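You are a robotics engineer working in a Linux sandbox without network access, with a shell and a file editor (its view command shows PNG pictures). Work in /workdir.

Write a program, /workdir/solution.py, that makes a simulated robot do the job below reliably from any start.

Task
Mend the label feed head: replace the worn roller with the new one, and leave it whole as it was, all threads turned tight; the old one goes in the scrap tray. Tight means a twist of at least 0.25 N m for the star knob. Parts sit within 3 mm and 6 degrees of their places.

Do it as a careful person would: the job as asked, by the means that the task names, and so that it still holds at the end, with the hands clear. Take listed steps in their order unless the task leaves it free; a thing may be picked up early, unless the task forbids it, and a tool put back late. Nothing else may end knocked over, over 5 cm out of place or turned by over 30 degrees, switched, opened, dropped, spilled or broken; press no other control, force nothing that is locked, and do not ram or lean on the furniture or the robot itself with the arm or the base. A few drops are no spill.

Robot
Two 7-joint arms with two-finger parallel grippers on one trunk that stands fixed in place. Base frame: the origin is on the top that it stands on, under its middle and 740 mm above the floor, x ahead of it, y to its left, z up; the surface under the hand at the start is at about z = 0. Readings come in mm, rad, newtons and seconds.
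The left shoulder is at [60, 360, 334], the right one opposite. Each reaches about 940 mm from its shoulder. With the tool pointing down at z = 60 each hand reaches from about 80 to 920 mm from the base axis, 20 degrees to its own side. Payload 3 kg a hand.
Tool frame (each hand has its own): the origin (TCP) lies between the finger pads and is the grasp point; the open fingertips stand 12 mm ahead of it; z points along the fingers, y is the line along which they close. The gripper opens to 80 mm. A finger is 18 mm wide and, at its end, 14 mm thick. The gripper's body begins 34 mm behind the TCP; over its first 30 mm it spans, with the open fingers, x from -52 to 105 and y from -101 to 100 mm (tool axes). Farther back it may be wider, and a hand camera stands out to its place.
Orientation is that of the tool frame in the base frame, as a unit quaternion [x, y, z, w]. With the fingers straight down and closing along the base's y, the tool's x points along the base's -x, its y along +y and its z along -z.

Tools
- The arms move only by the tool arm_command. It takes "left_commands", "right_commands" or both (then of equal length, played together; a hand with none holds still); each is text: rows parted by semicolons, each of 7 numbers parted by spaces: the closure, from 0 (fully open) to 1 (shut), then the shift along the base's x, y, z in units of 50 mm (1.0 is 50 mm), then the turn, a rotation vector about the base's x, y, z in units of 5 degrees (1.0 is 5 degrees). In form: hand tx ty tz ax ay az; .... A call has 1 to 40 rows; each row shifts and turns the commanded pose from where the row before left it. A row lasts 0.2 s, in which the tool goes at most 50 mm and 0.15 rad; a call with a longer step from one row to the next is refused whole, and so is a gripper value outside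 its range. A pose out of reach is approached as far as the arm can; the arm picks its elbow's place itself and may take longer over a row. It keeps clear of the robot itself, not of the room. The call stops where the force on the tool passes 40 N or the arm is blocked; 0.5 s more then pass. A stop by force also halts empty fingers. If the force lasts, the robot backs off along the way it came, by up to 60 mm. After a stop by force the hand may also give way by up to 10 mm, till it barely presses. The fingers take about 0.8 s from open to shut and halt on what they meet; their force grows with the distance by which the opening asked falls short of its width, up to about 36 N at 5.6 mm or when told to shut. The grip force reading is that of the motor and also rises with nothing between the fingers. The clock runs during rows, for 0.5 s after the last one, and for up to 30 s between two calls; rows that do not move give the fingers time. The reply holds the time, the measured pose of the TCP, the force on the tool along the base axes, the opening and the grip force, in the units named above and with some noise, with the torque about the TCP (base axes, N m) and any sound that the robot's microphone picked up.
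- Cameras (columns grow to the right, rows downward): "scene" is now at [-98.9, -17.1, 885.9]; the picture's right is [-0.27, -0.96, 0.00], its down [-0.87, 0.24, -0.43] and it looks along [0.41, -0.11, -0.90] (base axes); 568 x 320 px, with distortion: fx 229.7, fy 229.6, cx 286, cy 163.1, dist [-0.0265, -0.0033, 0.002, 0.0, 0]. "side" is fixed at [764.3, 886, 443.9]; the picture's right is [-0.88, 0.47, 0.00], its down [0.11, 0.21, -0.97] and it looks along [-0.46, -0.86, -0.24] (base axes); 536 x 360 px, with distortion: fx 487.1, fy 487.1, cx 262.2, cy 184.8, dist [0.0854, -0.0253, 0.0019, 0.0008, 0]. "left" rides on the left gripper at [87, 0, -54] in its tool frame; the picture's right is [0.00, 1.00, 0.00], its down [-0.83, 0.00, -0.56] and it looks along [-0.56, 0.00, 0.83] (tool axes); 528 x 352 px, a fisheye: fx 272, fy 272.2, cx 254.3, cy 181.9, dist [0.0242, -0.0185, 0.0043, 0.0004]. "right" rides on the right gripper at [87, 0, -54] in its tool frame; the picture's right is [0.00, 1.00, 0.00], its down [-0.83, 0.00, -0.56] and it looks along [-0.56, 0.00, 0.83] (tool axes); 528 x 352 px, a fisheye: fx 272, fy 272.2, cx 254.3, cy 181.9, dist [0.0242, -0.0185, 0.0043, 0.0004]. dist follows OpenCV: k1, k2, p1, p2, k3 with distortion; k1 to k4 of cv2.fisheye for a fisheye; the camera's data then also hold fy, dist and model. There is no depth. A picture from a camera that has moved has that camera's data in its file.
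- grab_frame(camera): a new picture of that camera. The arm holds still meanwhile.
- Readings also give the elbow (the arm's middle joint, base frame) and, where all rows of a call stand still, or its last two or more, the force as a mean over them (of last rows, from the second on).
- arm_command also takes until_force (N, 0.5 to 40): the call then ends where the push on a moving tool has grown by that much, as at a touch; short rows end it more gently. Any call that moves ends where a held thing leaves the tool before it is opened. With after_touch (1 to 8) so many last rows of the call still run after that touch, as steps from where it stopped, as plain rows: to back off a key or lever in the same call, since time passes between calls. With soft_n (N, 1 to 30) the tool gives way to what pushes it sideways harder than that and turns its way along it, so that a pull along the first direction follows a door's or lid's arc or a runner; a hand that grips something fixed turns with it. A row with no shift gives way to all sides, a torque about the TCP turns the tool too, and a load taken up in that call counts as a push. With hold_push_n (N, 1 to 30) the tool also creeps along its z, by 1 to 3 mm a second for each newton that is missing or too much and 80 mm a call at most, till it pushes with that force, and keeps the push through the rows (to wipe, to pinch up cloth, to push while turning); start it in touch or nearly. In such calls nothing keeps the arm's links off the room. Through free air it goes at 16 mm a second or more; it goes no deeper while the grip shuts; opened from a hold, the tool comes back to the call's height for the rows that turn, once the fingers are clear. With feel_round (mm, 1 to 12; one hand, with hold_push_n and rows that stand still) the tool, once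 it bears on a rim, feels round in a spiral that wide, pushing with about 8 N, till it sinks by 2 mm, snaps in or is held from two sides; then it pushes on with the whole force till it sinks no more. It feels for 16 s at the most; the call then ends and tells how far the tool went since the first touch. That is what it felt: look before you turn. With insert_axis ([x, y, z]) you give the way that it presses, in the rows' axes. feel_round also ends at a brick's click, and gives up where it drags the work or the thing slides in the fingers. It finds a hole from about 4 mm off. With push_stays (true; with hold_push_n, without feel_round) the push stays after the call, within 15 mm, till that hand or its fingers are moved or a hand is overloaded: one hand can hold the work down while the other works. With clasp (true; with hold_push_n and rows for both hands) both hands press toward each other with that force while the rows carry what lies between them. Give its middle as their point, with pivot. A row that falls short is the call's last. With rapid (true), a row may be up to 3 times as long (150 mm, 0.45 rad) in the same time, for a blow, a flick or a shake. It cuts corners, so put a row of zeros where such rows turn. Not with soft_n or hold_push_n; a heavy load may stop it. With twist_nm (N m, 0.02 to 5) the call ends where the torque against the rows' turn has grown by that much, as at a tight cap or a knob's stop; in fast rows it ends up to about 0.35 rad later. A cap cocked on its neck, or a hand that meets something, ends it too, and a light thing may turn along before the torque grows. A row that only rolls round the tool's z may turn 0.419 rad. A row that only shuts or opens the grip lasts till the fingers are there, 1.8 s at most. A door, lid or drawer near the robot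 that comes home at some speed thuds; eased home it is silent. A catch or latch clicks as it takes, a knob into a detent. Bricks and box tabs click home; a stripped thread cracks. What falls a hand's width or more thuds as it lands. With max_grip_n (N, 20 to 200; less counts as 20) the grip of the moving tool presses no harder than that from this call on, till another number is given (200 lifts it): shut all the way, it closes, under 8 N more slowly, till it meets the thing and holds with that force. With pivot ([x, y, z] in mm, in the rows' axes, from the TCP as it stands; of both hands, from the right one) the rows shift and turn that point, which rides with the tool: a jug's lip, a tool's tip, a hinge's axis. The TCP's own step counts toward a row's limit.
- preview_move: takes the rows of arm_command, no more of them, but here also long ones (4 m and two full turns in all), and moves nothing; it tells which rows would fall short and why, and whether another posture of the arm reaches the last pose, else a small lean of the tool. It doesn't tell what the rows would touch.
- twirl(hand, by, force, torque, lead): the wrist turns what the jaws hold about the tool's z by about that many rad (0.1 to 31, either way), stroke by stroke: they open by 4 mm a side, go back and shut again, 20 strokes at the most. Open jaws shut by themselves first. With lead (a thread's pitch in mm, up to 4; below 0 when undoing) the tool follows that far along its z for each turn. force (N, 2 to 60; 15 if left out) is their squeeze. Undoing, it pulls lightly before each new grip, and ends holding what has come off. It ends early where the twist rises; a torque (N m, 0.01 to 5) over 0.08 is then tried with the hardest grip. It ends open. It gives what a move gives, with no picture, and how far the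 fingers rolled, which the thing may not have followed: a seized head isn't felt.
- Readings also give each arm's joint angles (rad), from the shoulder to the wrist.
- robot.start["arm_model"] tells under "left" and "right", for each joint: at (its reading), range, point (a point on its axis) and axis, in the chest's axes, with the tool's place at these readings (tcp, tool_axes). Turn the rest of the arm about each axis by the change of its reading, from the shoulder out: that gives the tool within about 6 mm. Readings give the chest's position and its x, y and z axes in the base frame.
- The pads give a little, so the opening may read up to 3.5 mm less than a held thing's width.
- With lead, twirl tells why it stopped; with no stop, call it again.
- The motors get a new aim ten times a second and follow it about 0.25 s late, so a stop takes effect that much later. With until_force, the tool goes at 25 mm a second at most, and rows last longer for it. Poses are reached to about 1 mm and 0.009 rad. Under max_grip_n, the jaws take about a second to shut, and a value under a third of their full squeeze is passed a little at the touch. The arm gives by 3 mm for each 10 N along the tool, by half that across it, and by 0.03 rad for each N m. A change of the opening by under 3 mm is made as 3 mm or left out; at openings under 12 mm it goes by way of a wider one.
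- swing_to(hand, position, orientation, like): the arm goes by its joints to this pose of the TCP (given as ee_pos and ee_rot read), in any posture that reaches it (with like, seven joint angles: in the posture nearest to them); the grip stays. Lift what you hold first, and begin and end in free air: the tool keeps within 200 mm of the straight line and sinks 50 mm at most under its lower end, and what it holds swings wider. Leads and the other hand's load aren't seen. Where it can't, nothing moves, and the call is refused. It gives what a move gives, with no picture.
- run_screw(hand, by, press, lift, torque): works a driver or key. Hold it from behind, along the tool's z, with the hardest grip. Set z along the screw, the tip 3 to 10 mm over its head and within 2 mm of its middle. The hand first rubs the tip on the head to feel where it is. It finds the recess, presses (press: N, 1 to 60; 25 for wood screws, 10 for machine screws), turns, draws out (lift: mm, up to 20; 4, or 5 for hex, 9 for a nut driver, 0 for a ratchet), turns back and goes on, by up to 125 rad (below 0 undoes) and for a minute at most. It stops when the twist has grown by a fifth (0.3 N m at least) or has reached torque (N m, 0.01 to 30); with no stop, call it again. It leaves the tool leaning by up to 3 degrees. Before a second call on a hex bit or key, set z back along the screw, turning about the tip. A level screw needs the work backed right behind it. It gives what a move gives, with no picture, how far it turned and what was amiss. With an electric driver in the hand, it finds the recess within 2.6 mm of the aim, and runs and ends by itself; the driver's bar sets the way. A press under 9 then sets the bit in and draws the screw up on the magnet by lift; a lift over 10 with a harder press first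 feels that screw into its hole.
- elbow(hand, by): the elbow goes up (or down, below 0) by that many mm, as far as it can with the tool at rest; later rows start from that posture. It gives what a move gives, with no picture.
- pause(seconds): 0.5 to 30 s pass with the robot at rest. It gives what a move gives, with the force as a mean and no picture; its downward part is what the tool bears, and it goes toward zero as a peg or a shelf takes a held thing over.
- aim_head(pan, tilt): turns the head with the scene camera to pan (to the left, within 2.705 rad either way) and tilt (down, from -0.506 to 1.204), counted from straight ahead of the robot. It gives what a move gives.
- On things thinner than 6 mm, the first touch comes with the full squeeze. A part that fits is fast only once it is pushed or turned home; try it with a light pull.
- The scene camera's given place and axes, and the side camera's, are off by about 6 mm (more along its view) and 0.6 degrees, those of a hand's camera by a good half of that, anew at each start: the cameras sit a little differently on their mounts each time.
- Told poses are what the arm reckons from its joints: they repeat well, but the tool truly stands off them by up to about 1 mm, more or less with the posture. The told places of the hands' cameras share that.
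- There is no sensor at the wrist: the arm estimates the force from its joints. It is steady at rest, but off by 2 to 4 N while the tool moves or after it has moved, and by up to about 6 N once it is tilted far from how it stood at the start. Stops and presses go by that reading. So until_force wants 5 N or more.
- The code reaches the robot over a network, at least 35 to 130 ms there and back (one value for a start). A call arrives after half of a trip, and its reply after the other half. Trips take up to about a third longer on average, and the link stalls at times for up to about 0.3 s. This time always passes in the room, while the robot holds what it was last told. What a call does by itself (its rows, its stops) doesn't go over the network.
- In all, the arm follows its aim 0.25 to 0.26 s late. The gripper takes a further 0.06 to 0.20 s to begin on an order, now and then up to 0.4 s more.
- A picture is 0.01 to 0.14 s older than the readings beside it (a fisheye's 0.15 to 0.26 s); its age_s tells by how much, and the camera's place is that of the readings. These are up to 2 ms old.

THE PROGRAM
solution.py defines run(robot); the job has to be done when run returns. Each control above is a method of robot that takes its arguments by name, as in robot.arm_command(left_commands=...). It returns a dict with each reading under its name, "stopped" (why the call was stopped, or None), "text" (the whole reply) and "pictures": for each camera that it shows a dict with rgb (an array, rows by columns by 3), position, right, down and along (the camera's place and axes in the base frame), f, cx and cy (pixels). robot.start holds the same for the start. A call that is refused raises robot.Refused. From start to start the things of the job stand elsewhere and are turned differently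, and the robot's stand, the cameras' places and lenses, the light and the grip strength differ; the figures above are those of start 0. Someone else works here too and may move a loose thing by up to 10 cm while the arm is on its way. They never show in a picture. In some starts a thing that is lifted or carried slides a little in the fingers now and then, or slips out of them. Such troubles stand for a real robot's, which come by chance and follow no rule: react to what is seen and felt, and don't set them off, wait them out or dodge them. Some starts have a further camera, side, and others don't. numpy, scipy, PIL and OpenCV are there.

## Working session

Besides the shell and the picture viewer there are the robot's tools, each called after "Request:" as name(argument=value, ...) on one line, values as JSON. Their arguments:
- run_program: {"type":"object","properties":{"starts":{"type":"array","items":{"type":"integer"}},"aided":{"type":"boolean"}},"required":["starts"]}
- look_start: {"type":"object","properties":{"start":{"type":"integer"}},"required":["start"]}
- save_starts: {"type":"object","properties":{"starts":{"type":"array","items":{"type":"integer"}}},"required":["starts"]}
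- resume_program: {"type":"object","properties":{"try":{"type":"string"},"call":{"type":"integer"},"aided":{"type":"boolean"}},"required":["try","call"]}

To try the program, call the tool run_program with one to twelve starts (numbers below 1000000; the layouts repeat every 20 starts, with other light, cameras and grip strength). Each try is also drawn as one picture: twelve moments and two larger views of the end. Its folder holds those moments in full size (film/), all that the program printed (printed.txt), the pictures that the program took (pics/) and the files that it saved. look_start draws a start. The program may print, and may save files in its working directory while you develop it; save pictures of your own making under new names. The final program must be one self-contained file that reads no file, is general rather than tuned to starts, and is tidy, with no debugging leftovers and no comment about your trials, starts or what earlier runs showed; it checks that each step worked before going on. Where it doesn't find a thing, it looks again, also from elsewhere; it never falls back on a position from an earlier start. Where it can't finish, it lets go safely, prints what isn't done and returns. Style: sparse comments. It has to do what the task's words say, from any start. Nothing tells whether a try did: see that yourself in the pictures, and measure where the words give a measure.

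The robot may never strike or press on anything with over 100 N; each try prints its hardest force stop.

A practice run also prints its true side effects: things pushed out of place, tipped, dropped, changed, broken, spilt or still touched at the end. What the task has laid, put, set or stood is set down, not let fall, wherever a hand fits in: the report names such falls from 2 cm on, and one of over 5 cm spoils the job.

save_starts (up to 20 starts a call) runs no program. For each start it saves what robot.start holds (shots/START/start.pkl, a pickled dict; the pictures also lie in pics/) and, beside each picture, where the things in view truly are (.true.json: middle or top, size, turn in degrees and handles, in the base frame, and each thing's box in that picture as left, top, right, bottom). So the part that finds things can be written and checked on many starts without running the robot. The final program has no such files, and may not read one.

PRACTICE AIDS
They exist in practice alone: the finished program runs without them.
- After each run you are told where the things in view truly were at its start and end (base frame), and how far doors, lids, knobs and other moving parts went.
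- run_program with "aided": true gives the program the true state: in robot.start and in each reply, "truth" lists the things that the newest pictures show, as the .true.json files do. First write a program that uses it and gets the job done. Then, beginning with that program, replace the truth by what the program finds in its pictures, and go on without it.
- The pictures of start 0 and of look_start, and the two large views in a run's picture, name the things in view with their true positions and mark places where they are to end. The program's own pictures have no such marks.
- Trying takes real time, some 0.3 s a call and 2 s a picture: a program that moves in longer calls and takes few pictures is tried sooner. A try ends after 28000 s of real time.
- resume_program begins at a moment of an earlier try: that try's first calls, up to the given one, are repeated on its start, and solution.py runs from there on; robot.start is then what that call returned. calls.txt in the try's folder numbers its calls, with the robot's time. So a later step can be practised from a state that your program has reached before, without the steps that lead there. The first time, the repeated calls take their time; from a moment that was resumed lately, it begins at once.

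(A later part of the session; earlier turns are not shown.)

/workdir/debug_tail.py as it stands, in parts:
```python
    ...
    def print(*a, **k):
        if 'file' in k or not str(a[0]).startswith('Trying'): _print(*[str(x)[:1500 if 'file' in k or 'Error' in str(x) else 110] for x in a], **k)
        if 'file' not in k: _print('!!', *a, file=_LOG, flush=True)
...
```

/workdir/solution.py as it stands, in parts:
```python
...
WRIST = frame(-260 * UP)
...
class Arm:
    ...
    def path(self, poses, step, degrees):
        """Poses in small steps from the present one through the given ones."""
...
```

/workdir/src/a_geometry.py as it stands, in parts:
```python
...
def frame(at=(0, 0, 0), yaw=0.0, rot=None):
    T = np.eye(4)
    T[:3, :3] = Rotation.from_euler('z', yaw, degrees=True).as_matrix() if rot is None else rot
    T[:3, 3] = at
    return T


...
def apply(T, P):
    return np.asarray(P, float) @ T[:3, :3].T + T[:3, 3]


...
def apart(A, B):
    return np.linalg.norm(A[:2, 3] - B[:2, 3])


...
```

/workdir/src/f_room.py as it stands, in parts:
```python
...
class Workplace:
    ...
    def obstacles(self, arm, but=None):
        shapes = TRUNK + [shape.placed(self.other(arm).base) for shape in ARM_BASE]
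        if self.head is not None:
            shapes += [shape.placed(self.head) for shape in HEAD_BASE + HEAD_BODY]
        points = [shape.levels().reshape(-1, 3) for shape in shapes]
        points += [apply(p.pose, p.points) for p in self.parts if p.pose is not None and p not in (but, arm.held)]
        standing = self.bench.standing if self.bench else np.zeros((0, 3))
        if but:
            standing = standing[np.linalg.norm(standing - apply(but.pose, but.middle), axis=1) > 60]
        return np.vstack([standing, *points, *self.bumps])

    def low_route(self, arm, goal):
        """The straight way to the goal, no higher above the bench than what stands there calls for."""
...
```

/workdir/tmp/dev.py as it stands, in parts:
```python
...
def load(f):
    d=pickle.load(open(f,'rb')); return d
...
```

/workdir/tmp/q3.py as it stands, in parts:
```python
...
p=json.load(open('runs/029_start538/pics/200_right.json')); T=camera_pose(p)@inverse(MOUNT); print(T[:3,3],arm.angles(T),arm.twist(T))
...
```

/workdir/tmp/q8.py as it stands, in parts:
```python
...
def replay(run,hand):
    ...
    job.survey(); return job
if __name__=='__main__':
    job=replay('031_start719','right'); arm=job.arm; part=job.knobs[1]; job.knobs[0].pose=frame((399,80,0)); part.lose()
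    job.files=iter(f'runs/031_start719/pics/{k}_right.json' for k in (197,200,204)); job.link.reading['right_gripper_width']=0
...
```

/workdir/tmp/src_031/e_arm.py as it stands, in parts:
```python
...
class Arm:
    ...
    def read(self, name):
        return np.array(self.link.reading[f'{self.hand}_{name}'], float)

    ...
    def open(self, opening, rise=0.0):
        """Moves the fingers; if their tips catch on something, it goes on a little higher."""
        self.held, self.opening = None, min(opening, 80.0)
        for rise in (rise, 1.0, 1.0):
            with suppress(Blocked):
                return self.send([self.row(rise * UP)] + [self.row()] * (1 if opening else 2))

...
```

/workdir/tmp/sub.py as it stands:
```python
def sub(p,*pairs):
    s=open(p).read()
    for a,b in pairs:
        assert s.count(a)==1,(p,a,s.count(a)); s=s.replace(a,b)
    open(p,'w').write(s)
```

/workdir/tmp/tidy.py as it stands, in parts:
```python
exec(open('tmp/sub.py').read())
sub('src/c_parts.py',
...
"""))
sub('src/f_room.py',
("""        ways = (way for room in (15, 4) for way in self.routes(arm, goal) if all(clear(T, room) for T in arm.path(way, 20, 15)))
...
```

View /workdir/tmp/q9.png

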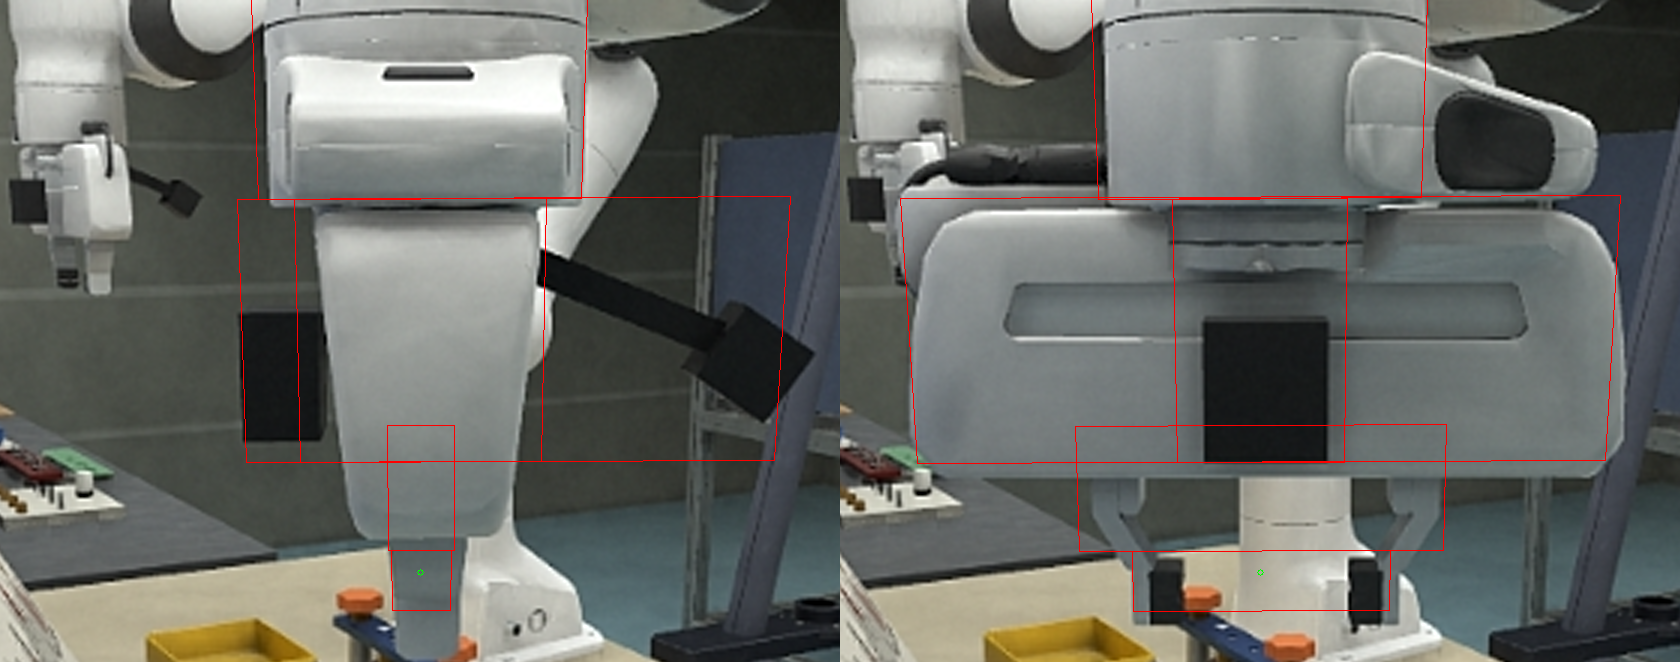

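```bash
cd /workdir && cat tmp/mkresume.py; awk '$2>255 && $2<330' runs/031_start719/calls.txt | tr '\n' ';'
```

```text
import sys,pickle,numpy as np
run,n,first,lost=sys.argv[1],int(sys.argv[2]),int(sys.argv[3]),sys.argv[4]
d=pickle.load(open(f'/workdir/runs/{run}/v{n:03d}.pkl','rb'))
L=lambda a:None if a is None else np.round(a,5).tolist()
open('/workdir/tmp/resume.py','w').write(f'''
# ---- practice harness: goes on from a saved state
_survey_state = dict(head={L(d['head'])}, poses={ {k:L(v) for k,v in d['poses'].items()} }, mount={L(d['mount'])}, hand={d['hand']!r})
def _survey(self):
    S = _survey_state
    self.head = np.array(S['head']); self.arm = min(self.arms, key=lambda arm: abs(arm.radius(self.head) - 522))
    arm = self.arms[S['hand'] == 'right']; arm.mount, arm.calibrated = np.array(S['mount']), True
    for a in self.arms:
        a.opening = float(a.read('gripper_width'))
        if abs(a.bearing(a.pose) - 90 * a.side) < 3: a.parked = True
    self.bridge.facing = frame(yaw=0 if abs(self.arm.twist(self.head @ DOWN)) < 90 else 180)
    for part, x, z, top in ((self.knobs[0], -POST, KNOB_SEAT, STUD_TOP), (self.knobs[1], POST, KNOB_SEAT, STUD_TOP),
                            (self.bridge, 0, BRIDGE_SEAT, STUD_TOP), (self.collar, SHAFT, ROLLER_TOP, SHAFT_TOP),
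                            (self.worn, SHAFT, ROLLER_SEAT, SHAFT_TOP), (self.new, SHAFT, ROLLER_SEAT, SHAFT_TOP)):
        part.seat, part.pin_top = self.head @ frame((x, 0, z)), top
    for p in self.parts:
        p.pose = None if S['poses'][p.name] is None else np.array(S['poses'][p.name])
        p.seated = p.seat is not None and p.pose is not None and np.allclose(p.pose[:3, 3], p.seat[:3, 3], atol=0.5)
        if p.name == {lost!r}: p.lose()
    self.bench = Bench(self.overview(), self.head)
_steps = Repair.steps
Repair.steps = lambda self: [('resume', lambda: _survey(self))] + _steps(self)[{first}:]
''')
129 257.7 s arm_command;130 258.8 s pause;131 259.1 s preview_move;132 261.9 s arm_command;133 262.0 s grab_frame;134 262.4 s preview_move;135 268.8 s arm_command;136 268.9 s grab_frame;137 269.2 s preview_move;138 273.4 s arm_command;139 273.5 s grab_frame;140 273.8 s preview_move;141 278.1 s arm_command;142 278.2 s grab_frame;143 282.5 s arm_command;144 283.7 s arm_command;145 285.0 s arm_command;146 286.4 s arm_command;147 286.7 s preview_move;148 289.1 s arm_command;149 289.2 s grab_frame;150 290.8 s arm_command;151 293.6 s arm_command;152 295.2 s arm_command;153 296.8 s arm_command;154 296.9 s grab_frame;155 301.8 s preview_move;156 303.9 s arm_command;157 305.0 s pause;158 305.4 s preview_move;159 308.4 s arm_command;160 308.5 s grab_frame;161 308.8 s preview_move;162 315.4 s arm_command;163 315.6 s grab_frame;164 315.9 s preview_move;165 320.1 s arm_command;166 320.2 s grab_frame;167 320.5 s preview_move;168 324.9 s arm_command;169 325.0 s grab_frame;170 329.8 s arm_command;
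```

```bash
cd /workdir && cat > tmp/e.py <<'EOF'
exec(open('tmp/sub.py').read())
sub('src/f_room.py',
("""            standing = standing[np.linalg.norm(standing - apply(but.pose, but.middle), axis=1) > 60]
""","""            standing = standing[np.linalg.norm(standing - apply(but.pose, but.middle), axis=1) > 60]
            if any(apart(place, but.pose) < 30 for place in arm.balks):  # Do without the margin round the leaflet.
                standing[standing[:, 0] < self.bench.back, 0] += 20
"""))
EOF
python tmp/e.py; python build.py final; cat > tmp/q10.py <<'EOF'
exec(open('tmp/q8.py').read().split("if __name__=='__main__':\n    job=replay")[0])
import os
job=replay('031_start719','right'); job.knobs[0].pose=frame((399,80,0),45); job.knobs[1].pose=frame((415,-175,0))
os.makedirs('runs/fake719',exist_ok=True)
pickle.dump(dict(head=job.head,poses={p.name:p.pose for p in job.parts},mount=job.arm.mount,hand='right'),open('runs/fake719/v001.pkl','wb'))
EOF
python tmp/q10.py && python tmp/mkresume.py fake719 1 2 'second star knob' && python build.py tmp/resume.py
```

```text
1604 lines
1713 lines
```

Request:
resume_program(try="031_start719", call=157, aided=true)

```text
start 719: the program ran to its end; ended at 1292 s after 868 calls; force stops 0; side effects: none; picture: runs/033_start719/film.png
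truly, at the start (base frame, mm): drive roller middle [255.0, 120.0, 63.0], turned -90.0 degrees; new roller middle [342.0, 176.0, 28.0], turned -137.0 degrees; blue bridge middle [255.0, 100.0, 102.0], turned -90.0 degrees; star knob middle [255.0, 178.0, 117.0], turned -90.0 degrees; star knob middle [255.0, 22.0, 117.0], turned -90.0 degrees; worn roller middle [255.0, 83.0, 57.0], turned -90.0 degrees; scrap tray top [300.0, -170.0, 4.0], turned -90.0 degrees; leaflet middle [580.0, 14.0, 133.0], turned -99.0 degrees; parts rest middle [370.0, 370.0, 8.0], turned -90.0 degrees; scrap tray middle [300.0, -170.0, 19.0], turned -90.0 degrees
truly, at the end (base frame, mm): drive roller middle [255.0, 120.0, 63.0], turned -90.0 degrees; new roller middle [255.0, 83.0, 57.0], turned 174.0 degrees; brass collar middle [255.0, 84.0, 91.0], turned -92.0 degrees; blue bridge middle [255.0, 100.0, 102.0], turned -90.0 degrees; star knob middle [255.0, 178.0, 117.0], turned 116.0 degrees; star knob middle [418.0, -385.0, 16.0], turned 170.0 degrees; worn roller middle [324.0, -168.0, 32.0], turned -139.0 degrees; scrap tray top [300.0, -170.0, 4.0], turned -90.0 degrees
Stopped, as it went wrong too often. Not done: tighten the second star knob; check the head.
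robot time 1291.8 real 1515 pictures 74
```

```bash
cd /workdir && cp tmp/solution_031.py solution.py; grep -v "^      t=" runs/033_start719/log.txt | awk '/take_off bridge/{f=1} /screw_on second/{f=0} !f' | cut -c1-230 | head -120
```

```text
    travel right  v000 -> [ 464.1 -212.9  420. ] yaw [65.  0.  0.] twist 0
  > take_off second star knob t=318.7
  > search second star knob t=318.7
    travel right  v001 -> [ 415. -175.  260.] yaw [-17.5   0.    0. ] twist -90
    travel right  v002 -> [ 442.7 -118.1  241.3] yaw [187.3   0.    0. ] twist 110
    travel right  v003 -> [ 442.7 -118.1  241.3] yaw [77.3  0.   0. ] twist 0
    travel right  v004 -> [ 442.7 -118.1  191.3] yaw [-32.7   0.    0. ] twist -110
    locate second star knob v005 near [ 442.  -118.    13.1] -> [ 431.4 -110.6    6.4] y10.4 l53.5 | true [438.0, -116.0, 14.0] y11.0 l54 err [ 0.8  0.2 -0.9] q (0.82, 0.82, 10)
  > pick right second star knob t=347.5
!! Trying again: the right hand can not get at the second star knob.
  > withdraw  t=356.2
    travel right  v005 -> [ 464.1 -212.9  420. ] yaw [65.  0.  0.] twist 0
  > take_off second star knob t=369.1
  > pick right second star knob t=369.1
    travel right  v005 -> [ 442.3 -118.3   62.1] yaw [0. 0. 0.] twist -77
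    sight right second star knob v006 True [ 430.8 -111.7    7.2] y30.7 l53.5 | true [438.0, -116.0, 14.0] y11.0 l54 err [ 0.3 -0.7 -0.1] q [0.6, 0.85, 0.68]
  > lay_aside right right t=394.9
    measure_hold  v007 None hold [-4.3  0.5  3.1] y26.9 l45.8 at [ 426.8 -110.    34.6] y28.5 l45.9 | true [437.0, -117.0, 38.0] y1.0 l51 err [-3.9  2.   4.4] q (0.46, 0.51, 28)
    stance right v007 [0.3 5.6 4.5] y-0.0 l29.9
    travel right  v007 -> [ 465.5 -274.1   50.5] yaw [79.8 25.6 -4.6] twist 23
  > set_down right second star knob  t=404.1
    measure_hold  v008 None hold [-6.7  0.5  4.8] y28.0 l44.6 at [ 454.5 -283.8   34.9] y105.9 l28.6 | true [463.0, -275.0, 43.0] y80.0 l35 err [-3.2 -7.7  1.8] q (0.63, 0.66, 28)
  > search second star knob t=411.2
    travel right  v008 -> [ 460. -280.  260.] yaw [-33.7   0.    0. ] twist -90
    travel right  v009 -> [ 473.1 -279.4  241.3] yaw [166.   0.   0.] twist 110
    travel right  v010 -> [ 473.1 -279.4  141.3] yaw [56.  0.  0.] twist 0
    travel right  v011 -> [ 473.1 -279.4  241.3] yaw [-54.   0.   0.] twist -110
    locate second star knob v012 near [ 472.6 -279.3   12.2] -> [ 459.5 -277.9    5.9] y38.4 l54.6 | true [468.0, -279.0, 14.0] y84.0 l55 err [ 0.7  0.1 -1.6] q (0.87, 0.87, 10)
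  > screw_on second star knob t=831.3
  > put_on second star knob t=831.3
  > pick right second star knob t=831.3
    travel right  v041 -> [ 470.8 -279.1   62.1] yaw [173.7  -5.5 -50. ] twist 118
    sight right second star knob v042 True [ 459.2 -278.     7.4] y38.6 l54.6 | true [468.0, -279.0, 14.0] y84.0 l55 err [ 0.3  0.  -0. ] q [0.97, 0.43, 0.48]
    measure_hold  v043 None hold [-2.7  0.  -2.9] y-65.0 l105.9 at [ 457.8 -278.2   32.8] y39.8 l55.7 | true [467.0, -279.0, 39.0] y84.0 l55 err [ 0.  -0.3  0.2] q [0.87]
  > lay_aside right right t=847.3
    measure_hold  v044 None hold [-2.7  0.  -3. ] y-65.4 l105.9 at [ 457.8 -278.2   32.8] y40.1 l55.7 | true [467.0, -279.0, 39.0] y84.0 l55 err [ 0.  -0.3  0.1] q [0.89]
    stance right v044 [-6.4  6.  15.3] y0.0 l50.9
!! Trying again: the right arm was held up: stopped in row 40 (right hand): the arm was blocked (forearm on something outside); the commanded pose is now the measured one.
  > screw_on second star knob t=863.6
  > put_on second star knob t=863.6
    measure_hold  v045 None hold [-2.7  0.  -3. ] y-65.8 l105.8 at [433.1 241.9  73.2] y29.8 l50.8 | true [442.0, 240.0, 80.0] y77.0 l50 err [-0.4 -0.2  0.3] q [0.91]
  > lay_aside right right t=863.6
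    measure_hold  v046 None hold [-2.7  0.  -3. ] y-66.0 l105.7 at [433.1 241.9  73.1] y29.8 l50.8 | true [442.0, 240.0, 80.0] y77.0 l50 err [-0.4 -0.2  0.3] q [0.88]
    stance right v046 [-6.3  6.1 15.2] y0.0 l50.8
!! Trying again: the right arm was held up: stopped in row 4 (right hand): the arm was blocked (forearm on something outside); the commanded pose is now the measured one.
  > screw_on second star knob t=872.4
  > put_on second star knob t=872.4
    measure_hold  v047 None hold [-2.8  0.  -3. ] y-65.9 l105.8 at [432.9 243.   73.2] y29.9 l50.8 | true [441.0, 241.0, 80.0] y77.0 l50 err [ 0.4 -0.1  0.4] q [0.88]
  > lay_aside right right t=872.4
    measure_hold  v048 None hold [-2.6  0.  -3.1] y-66.3 l105.6 at [432.9 243.   73. ] y29.7 l50.6 | true [441.0, 241.0, 80.0] y77.0 l50 err [ 0.4 -0.1  0.2] q [0.85]
    stance right v048 [-6.3  6.  15.1] y-0.0 l50.6
!! Trying again: the right arm was held up: stopped in row 4 (right hand): the arm was blocked (forearm on something outside); the commanded pose is now the measured one.
  > withdraw  t=880.2
  > lay_aside right right t=880.2
    measure_hold  v049 None hold [-2.7  0.  -3. ] y-66.3 l105.6 at [431.  243.9  73. ] y30.1 l50.7 | true [440.0, 242.0, 80.0] y77.0 l50 err [-0.5 -0.3  0.1] q [0.85]
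    stance right v049 [-6.3  6.  15.2] y-0.0 l50.6
    travel right  v049 -> [ 464.1 -212.9  420. ] yaw [65.  0.  0.] twist 0
  > screw_on second star knob t=911.0
  > put_on second star knob t=911.0
  > search second star knob t=911.0
    travel right  v049 -> [439.6 244.5 260. ] yaw [12.9  0.   0. ] twist -90
    travel right  v050 -> [487.9 223.4 241.3] yaw [208.7   0.    0. ] twist 110
    travel right  v051 -> [487.9 223.4 241.3] yaw [98.7  0.   0. ] twist 0
    travel right  v052 -> [487.9 223.4 141.3] yaw [-11.3   0.    0. ] twist -110
    locate second star knob v053 near [494.1 224.1  -4.1] -> [494.1 224.2  22. ] y-148.1 l179.1 | true [493.0, 224.0, 12.0] y92.0 l180 err [ 1.   0.1 -1.3] q (0.9, 0.9, 10)
  > pick right second star knob t=939.7
!! Trying again: the right hand can not get at the second star knob.
  > withdraw  t=947.7
    travel right  v053 -> [ 464.1 -212.9  420. ] yaw [65.  0.  0.] twist 0
  > screw_on second star knob t=960.4
  > put_on second star knob t=960.4
  > pick left second star knob t=960.4
    travel left  v053 -> [439.8  95.  151.6] yaw [-159.9    0.     0. ] twist -80
    travel left  v054 -> [494.  224.1 151.6] yaw [-12.4   0.    0. ] twist 50
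    calibrate q=0.89 [493.3 223.3  22.9] y-147.6 l179.1 mount [3.2 0.2 3.3] q [0.89]
    travel left  v055 -> [491.  223.2  51. ] yaw [-180.    0.  -45.] twist -117
    sight left second star knob v056 False None  q [0.0, 0.0, 0.0]
!! Trying again: the second star knob is not where it was.
  > screw_on second star knob t=990.8
  > put_on second star knob t=990.8
  > search second star knob t=990.8
    travel left  v056 -> [493.2 223.3 260. ] yaw [-152.5    0.     0. ] twist -90
    travel left  v057 -> [434.  176.5 141.3] yaw [38.9  0.   0. ] twist 110
    travel left  v058 -> [434.  176.5 141.3] yaw [-71.1   0.    0. ] twist 0
    travel left  v059 -> [434.  176.5 141.3] yaw [-181.1    0.     0. ] twist -110
    locate second star knob v060 near [426.9 171.7  -5. ] -> [427.  171.5  22.2] y-138.6 l179.9 | true [427.0, 172.0, 12.0] y102.0 l180 err [-0.  -0.5 -1.1] q (0.89, 0.9, 10)
  > pick right second star knob t=1011.6
    travel left  v060 -> [464.1 212.9 420. ] yaw [-65.   0.   0.] twist 0
    travel right  v060 -> [427.  171.5  50.7] yaw [0. 0. 0.] twist -100
    sight right second star knob v061 True [428.  172.2  22.7] y-139.0 l179.9 | true [427.0, 172.0, 12.0] y102.0 l180 err [ 1.   0.2 -0.6] q [0.77, 0.77, 0.78]
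    measure_hold  v062 None hold [-0.5 -0.1 -8.7] y-138.3 l179.5 at [427.8 172.3  48.7] y-138.4 l179.6 | true [427.0, 172.0, 37.0] y102.0 l180 err [0.8 0.3 0.4] q (0.65, 0.67, 28)
  > lay_aside right right t=1053.8
    measure_hold  v063 None hold [-0.6 -0.1 -8.7] y-138.1 l179.1 at [427.9 172.3  48.7] y-138.2 l179.2 | true [427.0, 172.0, 37.0] y102.0 l180 err [0.7 0.3 0.4] q [0.67]
    stance right v063 [-4.9  8.2 35.2] y-0.0 l122.1
!! Trying again: the right arm was held up: stopped in row 33 (right hand): the arm was blocked (forearm on something outside); the commanded pose is now the measured one.
  > withdraw  t=1067.4
  > lay_aside right right t=1067.4
    measure_hold  v064 None hold [-0.6 -0.1 -8.7] y-138.1 l179.1 at [430.5 243.2  75.7] y44.5 l122.0 | true [441.0, 240.0, 69.0] y-86.0 l123 err [-1.2  0.8  0.7] q (0.25, 0.39, 28)
    stance right v064 [-4.9  8.2 35.2] y-0.0 l122.1
    preview fails [439. 243. 420.] [452.  15. 420.] [ 464. -213.  420.] [ 464. -213.  420.] [65.  0.  0.] (row 1: the arm would meet the other arm; short by 4.0 mm and 0.0 rad; OTHER)
    travel right  v064 -> [ 464.1 -212.9  420. ] yaw [65.  0.  0.] twist 0
  > screw_on second star knob t=1094.6
  > put_on second star knob t=1094.6
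  > search second star knob t=1094.6
    travel left  v064 -> [440.6 242.7 260. ] yaw [-152.1    0.     0. ] twist -90
    travel left  v065 -> [480.5 120.5 241.3] yaw [35.3  0.   0. ] twist 110
    travel left  v066 -> [480.5 120.5 241.3] yaw [-74.7   0.    0. ] twist 0
    travel left  v067 -> [480.5 120.5 241.3] yaw [-184.7    0.     0. ] twist -110
    locate second star knob v068 near [478.7 111.7  -2.5] -> [478.4 111.6  22.8] y-148.9 l179.3 | true [479.0, 113.0, 12.0] y-88.0 l180 err [-0.7 -1.4 -0.5] q (0.93, 0.95, 10)
  > pick right second star knob t=1121.9
    travel left  v068 -> [464.1 212.9 420. ] yaw [-65.   0.   0.] twist 0
    travel right  v068 -> [476.1 111.6  50.9] yaw [180.   0. -45.] twist 86
    sight right second star knob v069 True [478.8 112.5  22.8] y-148.8 l179.3 | true [479.0, 113.0, 12.0] y-88.0 l180 err [-0.4 -0.4 -0.5] q [0.91, 0.87, 0.95]
    measure_hold  v070 None hold [ 5.7 -0.1 -9.5] y40.4 l135.7 at [478.7 113.1  49. ] y-148.5 l179.2 | true [478.0, 113.0, 37.0] y-88.0 l180 err [0.9 0.1 0.7] q [0.86]
  > lay_aside right right t=1163.1
    measure_hold  v071 None hold [ 5.7 -0.1 -9.5] y40.5 l135.8 at [478.7 113.1  49. ] y-148.4 l179.2 | true [479.0, 113.0, 37.0] y-88.0 l180 err [-0.1  0.2  0.7] q [0.82]
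    stance right v071 [-4.  10.2 30.4] y-0.0 l103.8
!! Trying again: the right arm was held up: out of reach.
  > screw_on second star knob t=1177.0
  > put_on second star knob t=1177.0
```

```bash
cd /workdir && ls runs/033_start719/film; grep -v "^      t=" runs/033_start719/log.txt | tail -32 | cut -c1-210; python - <<'EOF'
import pickle,sys,numpy as np
sys.path.insert(0,'.')
from solution import *
for n in (45,64):
    d=pickle.load(open(f'runs/033_start719/v{n:03d}.pkl','rb')); r=d['read']
    T=frame(r['right_ee_pos'],rot=Rotation.from_quat(r['right_ee_rot']).as_matrix())
    print(T[:3,3],T[:3,2].round(2),T[:3,0].round(2),'wrist',(T@WRIST)[:3,3].round(),'elbow',r['right_elbow'],r['right_joint angles'],r['right_wrist_force'])
print(pickle.load(open('shots/19/start.pkl','rb'))['arm_model']['right'])
EOF
```

```text
00_0s.png
01_42s.png
02_93s.png
03_135s.png
04_196s.png
05_305s.png
06_424s.png
07_660s.png
08_776s.png
09_909s.png
10_1127s.png
11_1292s.png
    preview fails [ 399. -383.  363.] [ 322. -516.  420.] [ 364. -664.  420.] [ 364. -664.  420.] [0. 0. 0.] (row 2: joint 5, 6 at its end (1 is at the shoulder); short by 63.0 mm and 0.349 rad; OTHER)
    preview fails [ 399. -383.  420.] [ 520. -541.  420.] [ 364. -664.  420.] [ 364. -664.  420.] [0. 0. 0.] (row 1: joint 5, 6 at its end (1 is at the shoulder); short by 18.0 mm and 0.0 rad; OTHER)
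    preview fails [ 399. -383.  363.] [ 520. -541.  420.] [ 364. -664.  420.] [ 364. -664.  420.] [0. 0. 0.] (row 2: joint 5, 6 at its end (1 is at the shoulder); short by 70.0 mm and 0.297 rad; OTHER)
    preview fails [ 399. -383.  420.] [ 89.  33. -46.] (row 1: joint 5, 6 at its end (1 is at the shoulder); short by 18.0 mm and 0.0 rad; OTHER)
!! Trying again: the right arm finds no clear way.
  > withdraw  t=1278.0
    preview fails [ 399. -384.  420.] [ 444. -387.  420.] [ 489. -390.  420.] [ 489. -390.  420.] [41.  0.  0.] (row 2: joint 5, 6 at its end (1 is at the shoulder); short by 18.0 mm and 0.279 rad; OTHER)
    preview fails [ 399. -384.  420.] [ 448. -327.  420.] [ 489. -390.  420.] [ 489. -390.  420.] [41.  0.  0.] (row 2: joint 5, 6 at its end (1 is at the shoulder); short by 23.0 mm and 0.227 rad; OTHER)
    preview fails [ 399. -384.  420.] [ 440. -447.  420.] [ 489. -390.  420.] [ 489. -390.  420.] [41.  0.  0.] (row 2: joint 5, 6 at its end (1 is at the shoulder); short by 34.0 mm and 0.297 rad; OTHER)
    preview fails [ 399. -384.  420.] [ 434. -526.  420.] [ 489. -390.  420.] [ 489. -390.  420.] [41.  0.  0.] (row 2: joint 5, 6 at its end (1 is at the shoulder); short by 68.0 mm and 0.314 rad; OTHER)
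    preview fails [ 399. -384.  420.] [ 444. -387.  420.] [ 489. -390.  420.] [ 489. -390.  420.] [41.  0.  0.] (row 2: joint 5, 6 at its end (1 is at the shoulder); short by 18.0 mm and 0.279 rad; OTHER)
    preview fails [ 399. -384.  420.] [ 448. -327.  420.] [ 489. -390.  420.] [ 489. -390.  420.] [41.  0.  0.] (row 2: joint 5, 6 at its end (1 is at the shoulder); short by 23.0 mm and 0.227 rad; OTHER)
    preview fails [ 399. -384.  420.] [ 440. -447.  420.] [ 489. -390.  420.] [ 489. -390.  420.] [41.  0.  0.] (row 2: joint 5, 6 at its end (1 is at the shoulder); short by 34.0 mm and 0.297 rad; OTHER)
    preview fails [ 399. -384.  420.] [ 434. -526.  420.] [ 489. -390.  420.] [ 489. -390.  420.] [41.  0.  0.] (row 2: joint 5, 6 at its end (1 is at the shoulder); short by 68.0 mm and 0.314 rad; OTHER)
    preview fails [ 399. -384.  420.] [ 431. -445.  420.] [ 464. -507.  420.] [ 464. -507.  420.] [25.  0.  0.] (row 2: joint 5, 6 at its end (1 is at the shoulder); short by 30.0 mm and 0.332 rad; OTHER)
    preview fails [ 399. -384.  420.] [ 484. -417.  420.] [ 464. -507.  420.] [ 464. -507.  420.] [25.  0.  0.] (row 2: joint 5, 6 at its end (1 is at the shoulder); short by 37.0 mm and 0.314 rad; OTHER)
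    preview fails [ 399. -384.  420.] [ 378. -473.  420.] [ 464. -507.  420.] [ 464. -507.  420.] [25.  0.  0.] (row 2: joint 5, 6 at its end (1 is at the shoulder); short by 43.0 mm and 0.367 rad; OTHER)
    preview fails [ 399. -384.  420.] [ 555. -380.  420.] [ 464. -507.  420.] [ 464. -507.  420.] [25.  0.  0.] (row 2: joint 5, 6 at its end (1 is at the shoulder); short by 51.0 mm and 0.244 rad; OTHER)
    preview fails [ 399. -384.  420.] [ 308. -511.  420.] [ 464. -507.  420.] [ 464. -507.  420.] [25.  0.  0.] (row 2: joint 5, 6 at its end (1 is at the shoulder); short by 74.0 mm and 0.367 rad; OTHER)
    preview fails [ 399. -384.  420.] [ 431. -445.  420.] [ 464. -507.  420.] [ 464. -507.  420.] [25.  0.  0.] (row 2: joint 5, 6 at its end (1 is at the shoulder); short by 30.0 mm and 0.332 rad; OTHER)
    preview fails [ 399. -384.  420.] [ 484. -417.  420.] [ 464. -507.  420.] [ 464. -507.  420.] [25.  0.  0.] (row 2: joint 5, 6 at its end (1 is at the shoulder); short by 37.0 mm and 0.314 rad; OTHER)
    preview fails [ 399. -384.  420.] [ 378. -473.  420.] [ 464. -507.  420.] [ 464. -507.  420.] [25.  0.  0.] (row 2: joint 5, 6 at its end (1 is at the shoulder); short by 43.0 mm and 0.367 rad; OTHER)
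    preview fails [ 399. -384.  420.] [ 381. -524.  420.] [ 364. -664.  420.] [ 364. -664.  420.] [0. 0. 0.] (row 2: joint 5, 6 at its end (1 is at the shoulder); short by 66.0 mm and 0.436 rad; OTHER)
    preview fails [ 399. -384.  420.] [ 441. -531.  420.] [ 364. -664.  420.] [ 364. -664.  420.] [0. 0. 0.] (row 2: joint 5, 6 at its end (1 is at the shoulder); short by 71.0 mm and 0.419 rad; OTHER)
    preview fails [ 399. -384.  420.] [ 322. -516.  420.] [ 364. -664.  420.] [ 364. -664.  420.] [0. 0. 0.] (row 2: joint 5, 6 at its end (1 is at the shoulder); short by 72.0 mm and 0.436 rad; OTHER)
    preview fails [ 399. -384.  420.] [ 520. -541.  420.] [ 364. -664.  420.] [ 364. -664.  420.] [0. 0. 0.] (row 2: joint 5, 6 at its end (1 is at the shoulder); short by 88.0 mm and 0.401 rad; OTHER)
    preview fails [ 399. -384.  420.] [ 242. -507.  420.] [ 364. -664.  420.] [ 364. -664.  420.] [0. 0. 0.] (row 2: joint 5, 6 at its end (1 is at the shoulder); short by 94.0 mm and 0.436 rad; OTHER)
    preview fails [ 399. -384.  420.] [ 381. -524.  420.] [ 364. -664.  420.] [ 364. -664.  420.] [0. 0. 0.] (row 2: joint 5, 6 at its end (1 is at the shoulder); short by 66.0 mm and 0.436 rad; OTHER)
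    preview fails [ 399. -384.  420.] [ 441. -531.  420.] [ 364. -664.  420.] [ 364. -664.  420.] [0. 0. 0.] (row 2: joint 5, 6 at its end (1 is at the shoulder); short by 71.0 mm and 0.419 rad; OTHER)
    preview fails [ 399. -384.  420.] [ 322. -516.  420.] [ 364. -664.  420.] [ 364. -664.  420.] [0. 0. 0.] (row 2: joint 5, 6 at its end (1 is at the shoulder); short by 72.0 mm and 0.436 rad; OTHER)
  > withdraw  t=1291.8
!! robot time 1291.8 real 1515 pictures 74
[443.8 239.2  85. ] [ 0.8  -0.18 -0.57] [ 0.56 -0.12  0.82] wrist [236. 286. 234.] elbow [77.9, -56.9, 455.9] [-1.466, -0.977, 2.499, 1.606, -0.691, 0.726, -1.084] [1.8, -1.3, -0.4]
[439.1 240.8  69.6] [ 0.81 -0.21 -0.54] [ 0.52 -0.14  0.84] wrist [228. 296. 211.] elbow [163.1, -78.9, 464.0] [1.234, 0.908, -0.051, 1.513, -1.206, 1.056, -0.846] [1.3, -0.8, 0.3]
{'at': [0.39968, -0.06859, 0.07906, 2.02615, 0.00611, 1.18368, 0.4763], 'range': [[-2.86234, 2.86234], [-1.72788, 1.72788], [-2.86234, 2.86234], [0.10472, 3.03687], [-2.86234, 2.86234], [-0.57596, 3.12414], [-3.64774, 2.07694]], 'point': [[60.0, -360.0, 0.0], [60.0, -360.0, 0.0], [40.1, -368.4, 315.3], [113.1, -330.5, 320.9], [456.6, -152.7, 252.4], [456.6, -152.7, 252.4], [534.8, -112.3, 145.4]], 'axis': [[0.0, 0.0, 1.0], [-0.3891, 0.9212, 0.0], [-0.0631, -0.0267, 0.9977], [-0.4605, 0.8876, -0.0054], [0.8229, 0.4247, -0.3775], [-0.4585, 0.8887, 0.0002], [0.0, 0.0002, -1.0]], 'slides': [False, False, False, False, False, False, False], 'tcp': [534.8, -112.3, 45.4], 'tool_axes': [[-1.0, 0.0, 0.0], [0.0, 1.0, 0.0002], [0.0, 0.0002, -1.0]]}
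```

View /workdir/runs/033_start719/film.png

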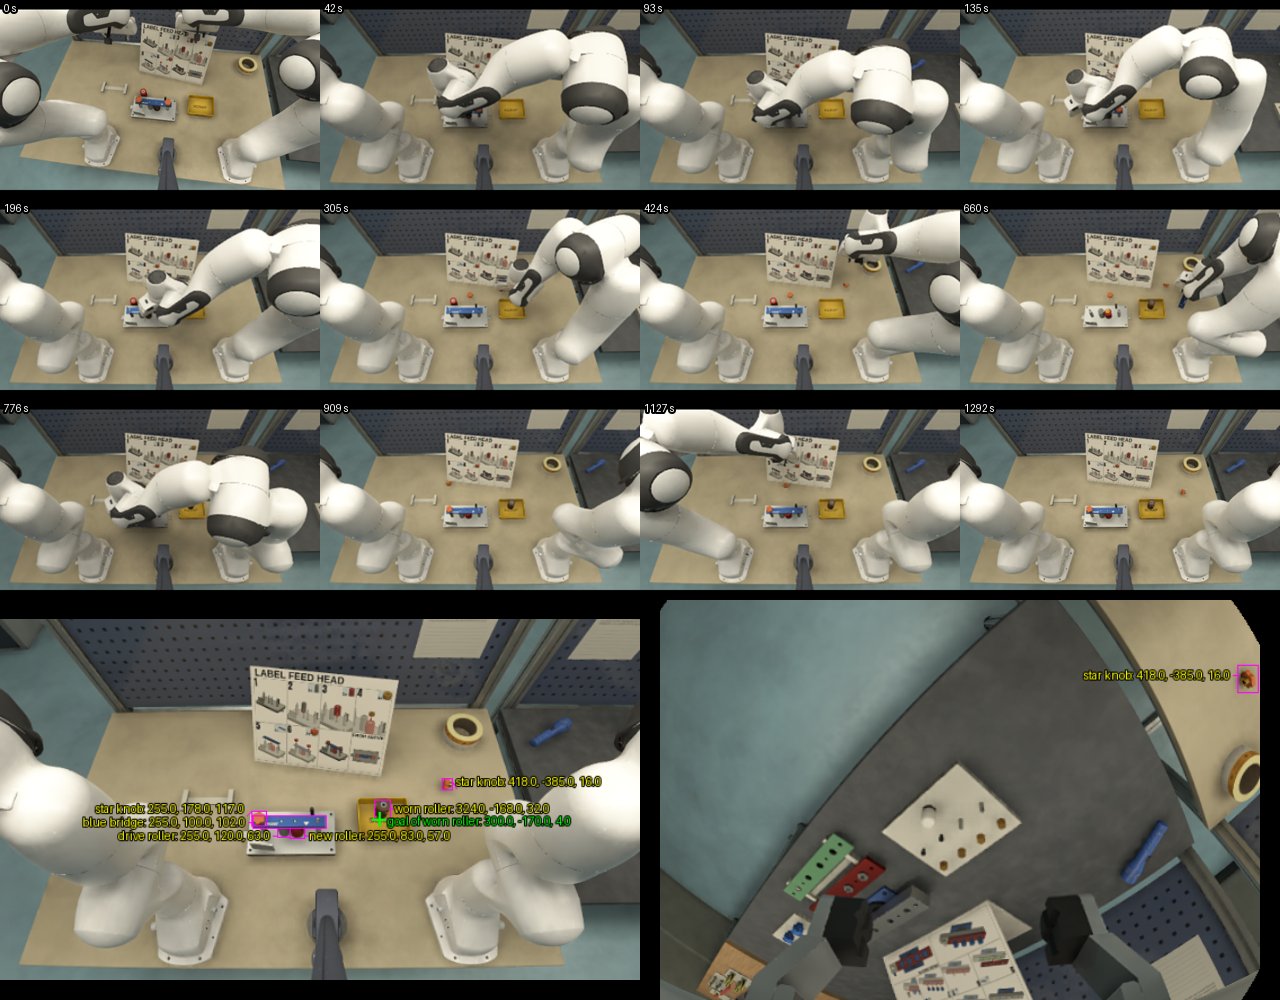

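```bash
cd /workdir && awk '/t=1163.1/{f=1} f' runs/033_start719/log.txt | grep -v "preview fails" | cut -c1-200 | head -60; cat > tmp/fk.py <<'EOF'
import pickle,sys,glob,numpy as np
sys.path.insert(0,'/workdir')
from solution import *
np.set_printoptions(precision=0,suppress=True,linewidth=200)
def fk(model,q):
    T=np.eye(4); out=[]
    for p,a,d in zip(model['point'],model['axis'],np.array(q)-model['at']):
        out.append(apply(T,p)+(0,0,334)); T=T@frame(p,rot=Rotation.from_rotvec(np.array(a)*d).as_matrix())@frame(-np.array(p))
    return out,apply(T,model['tcp'])+(0,0,334)
if __name__=='__main__':
    M=pickle.load(open('shots/19/start.pkl','rb'))['arm_model']
    for n in (45,64):
        r=pickle.load(open(f'runs/033_start719/v{n:03d}.pkl','rb'))['read']
        P,tcp=fk(M['right'],r['right_joint angles']); print('elbow',P[3],'j56',P[4],'j7',P[6],'tcp',tcp,r['right_ee_pos'])
EOF
python tmp/fk.py
```

```text
      t=1163.1 arm_c r n=5  p=[476.3, 113.1, 40.2] w=35.9 F=[2.6, -0.4, -0.8] Mz=0.03 ['hardest press of base, trunk or arm so far: 46 N']
    measure_hold  v070 None hold [ 5.7 -0.1 -9.5] y40.4 l135.7 at [478.7 113.1  49. ] y-148.5 l179.2 | true [478.0, 113.0, 37.0] y-88.0 l180 err [0.9 0.1 0.7] q [0.86]
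  > lay_aside right right t=1163.1
    measure_hold  v071 None hold [ 5.7 -0.1 -9.5] y40.5 l135.8 at [478.7 113.1  49. ] y-148.4 l179.2 | true [479.0, 113.0, 37.0] y-88.0 l180 err [-0.1  0.2  0.7] q [0.82]
    stance right v071 [-4.  10.2 30.4] y-0.0 l103.8
      t=1177.0 arm_c r n=39  p=[427.6, -295.4, 154.2] w=35.9 F=[0.3, -0.3, -0.2] Mz=-0.01 ['right hand out of reach, approached as far as the arm can: row 29 (row 29: joint 5, 6 at i', 'hardest press 
!! Trying again: the right arm was held up: out of reach.
  > screw_on second star knob t=1177.0
  > put_on second star knob t=1177.0
    measure_hold  v072 None hold [  6.5  -0.2 -10.1] y40.5 l135.8 at [ 429.6 -303.3  154.7] y170.4 l109.9 | true [428.0, -292.0, 151.0] y-165.0 l109 err [-0.3 -0.8 -0.2] q [0.81]
  > lay_aside right right t=1177.0
    measure_hold  v073 None hold [  6.5  -0.2 -10.1] y40.6 l135.8 at [ 429.6 -303.3  154.7] y170.4 l109.9 | true [428.0, -292.0, 151.0] y-165.0 l109 err [-0.3 -0.8 -0.2] q [0.79]
    stance right v073 [-3.9 10.3 30.3] y-0.0 l103.8
      t=1186.1 arm_c r n=13  p=[400.6, -382.6, 61.0] w=35.9 F=[1.1, -0.7, -0.3] Mz=0.12 ['hardest press of base, trunk or arm so far: 46 N']
    travel right  v073 -> [ 399.4 -382.8   60.8] yaw [81.3 31.6 -4.8] twist 40
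  > set_down right second star knob  t=1186.1
    measure_hold  v074 None hold [ 6.3 -0.2 -9.9] y41.1 l135.3 at [ 399.4 -390.8   60.4] y150.8 l103.1 | true [401.0, -379.0, 58.0] y172.0 l103 err [ 0.1 -1.  -0.2] q [0.93]
      t=1188.5 arm_c r n=4  p=[399.4, -383.6, 35.8] w=35.9 F=[2.0, 0.0, 0.0] Mz=0.03 ['hardest press of base, trunk or arm so far: 46 N']
      t=1190.1 arm_c r n=5 {'until_force': 6} p=[398.9, -383.1, 30.2] w=35.9 F=[0.7, -1.2, 0.6] Mz=-0.01 ['hardest press of base, trunk or arm so far: 46 N']
      t=1191.1 arm_c r n=2  p=[399.0, -383.0, 31.2] w=58.0 F=[1.0, -0.7, 0.2] Mz=-0.04 ['hardest press of base, trunk or arm so far: 46 N']
      t=1192.7 arm_c r n=5  p=[399.3, -383.5, 72.5] w=58.0 F=[2.0, -1.2, -0.8] Mz=0.09 ['hardest press of base, trunk or arm so far: 46 N']
  > search second star knob t=1192.7
      t=1258.4 arm_c r n=6 {'until_force': 10} p=[399.1, -383.2, 212.2] w=58.0 F=[0.8, -1.7, -1.4] Mz=0.06 ['hardest press of base, trunk or arm so far: 46 N']
!! Trying again: the right arm finds no clear way.
  > withdraw  t=1258.4
      t=1270.0 arm_c r n=6 {'until_force': 10} p=[399.0, -383.4, 352.8] w=58.0 F=[1.8, -0.7, -1.0] Mz=0.21 ['hardest press of base, trunk or arm so far: 46 N']
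!! Trying again: the right arm finds no clear way.
!! Stopped, as it went wrong too often. Not done: tighten the second star knob; check the head.
  > withdraw  t=1270.0
      t=1278.0 arm_c r n=6 {'until_force': 10} p=[398.8, -383.6, 419.6] w=58.0 F=[2.6, -1.0, -0.8] Mz=0.27 ['hardest press of base, trunk or arm so far: 46 N']
!! Trying again: the right arm finds no clear way.
  > withdraw  t=1278.0
      t=1289.0 swing r n=1  p=[394.4, -718.3, 420.2] w=58.0 F=[-0.3, -1.0, 0.5] Mz=0.01 ['hardest press of base, trunk or arm so far: 46 N']
      t=1291.8 swing r n=1  p=[60.4, -849.8, 419.8] w=58.0 F=[-0.1, -1.3, 0.5] Mz=-0.09 ['hardest press of base, trunk or arm so far: 46 N']
  > withdraw  t=1291.8
!! robot time 1291.8 real 1515 pictures 74
elbow [ 78. -58. 456.] j56 [284. 196. 238.] j7 [364. 258. 143.] tcp [443. 240.  86.] [443.8, 239.2, 85.0]
elbow [163. -78. 463.] j56 [285. 213. 230.] j7 [359. 261. 123.] tcp [440. 240.  69.] [439.1, 240.8, 69.6]
```

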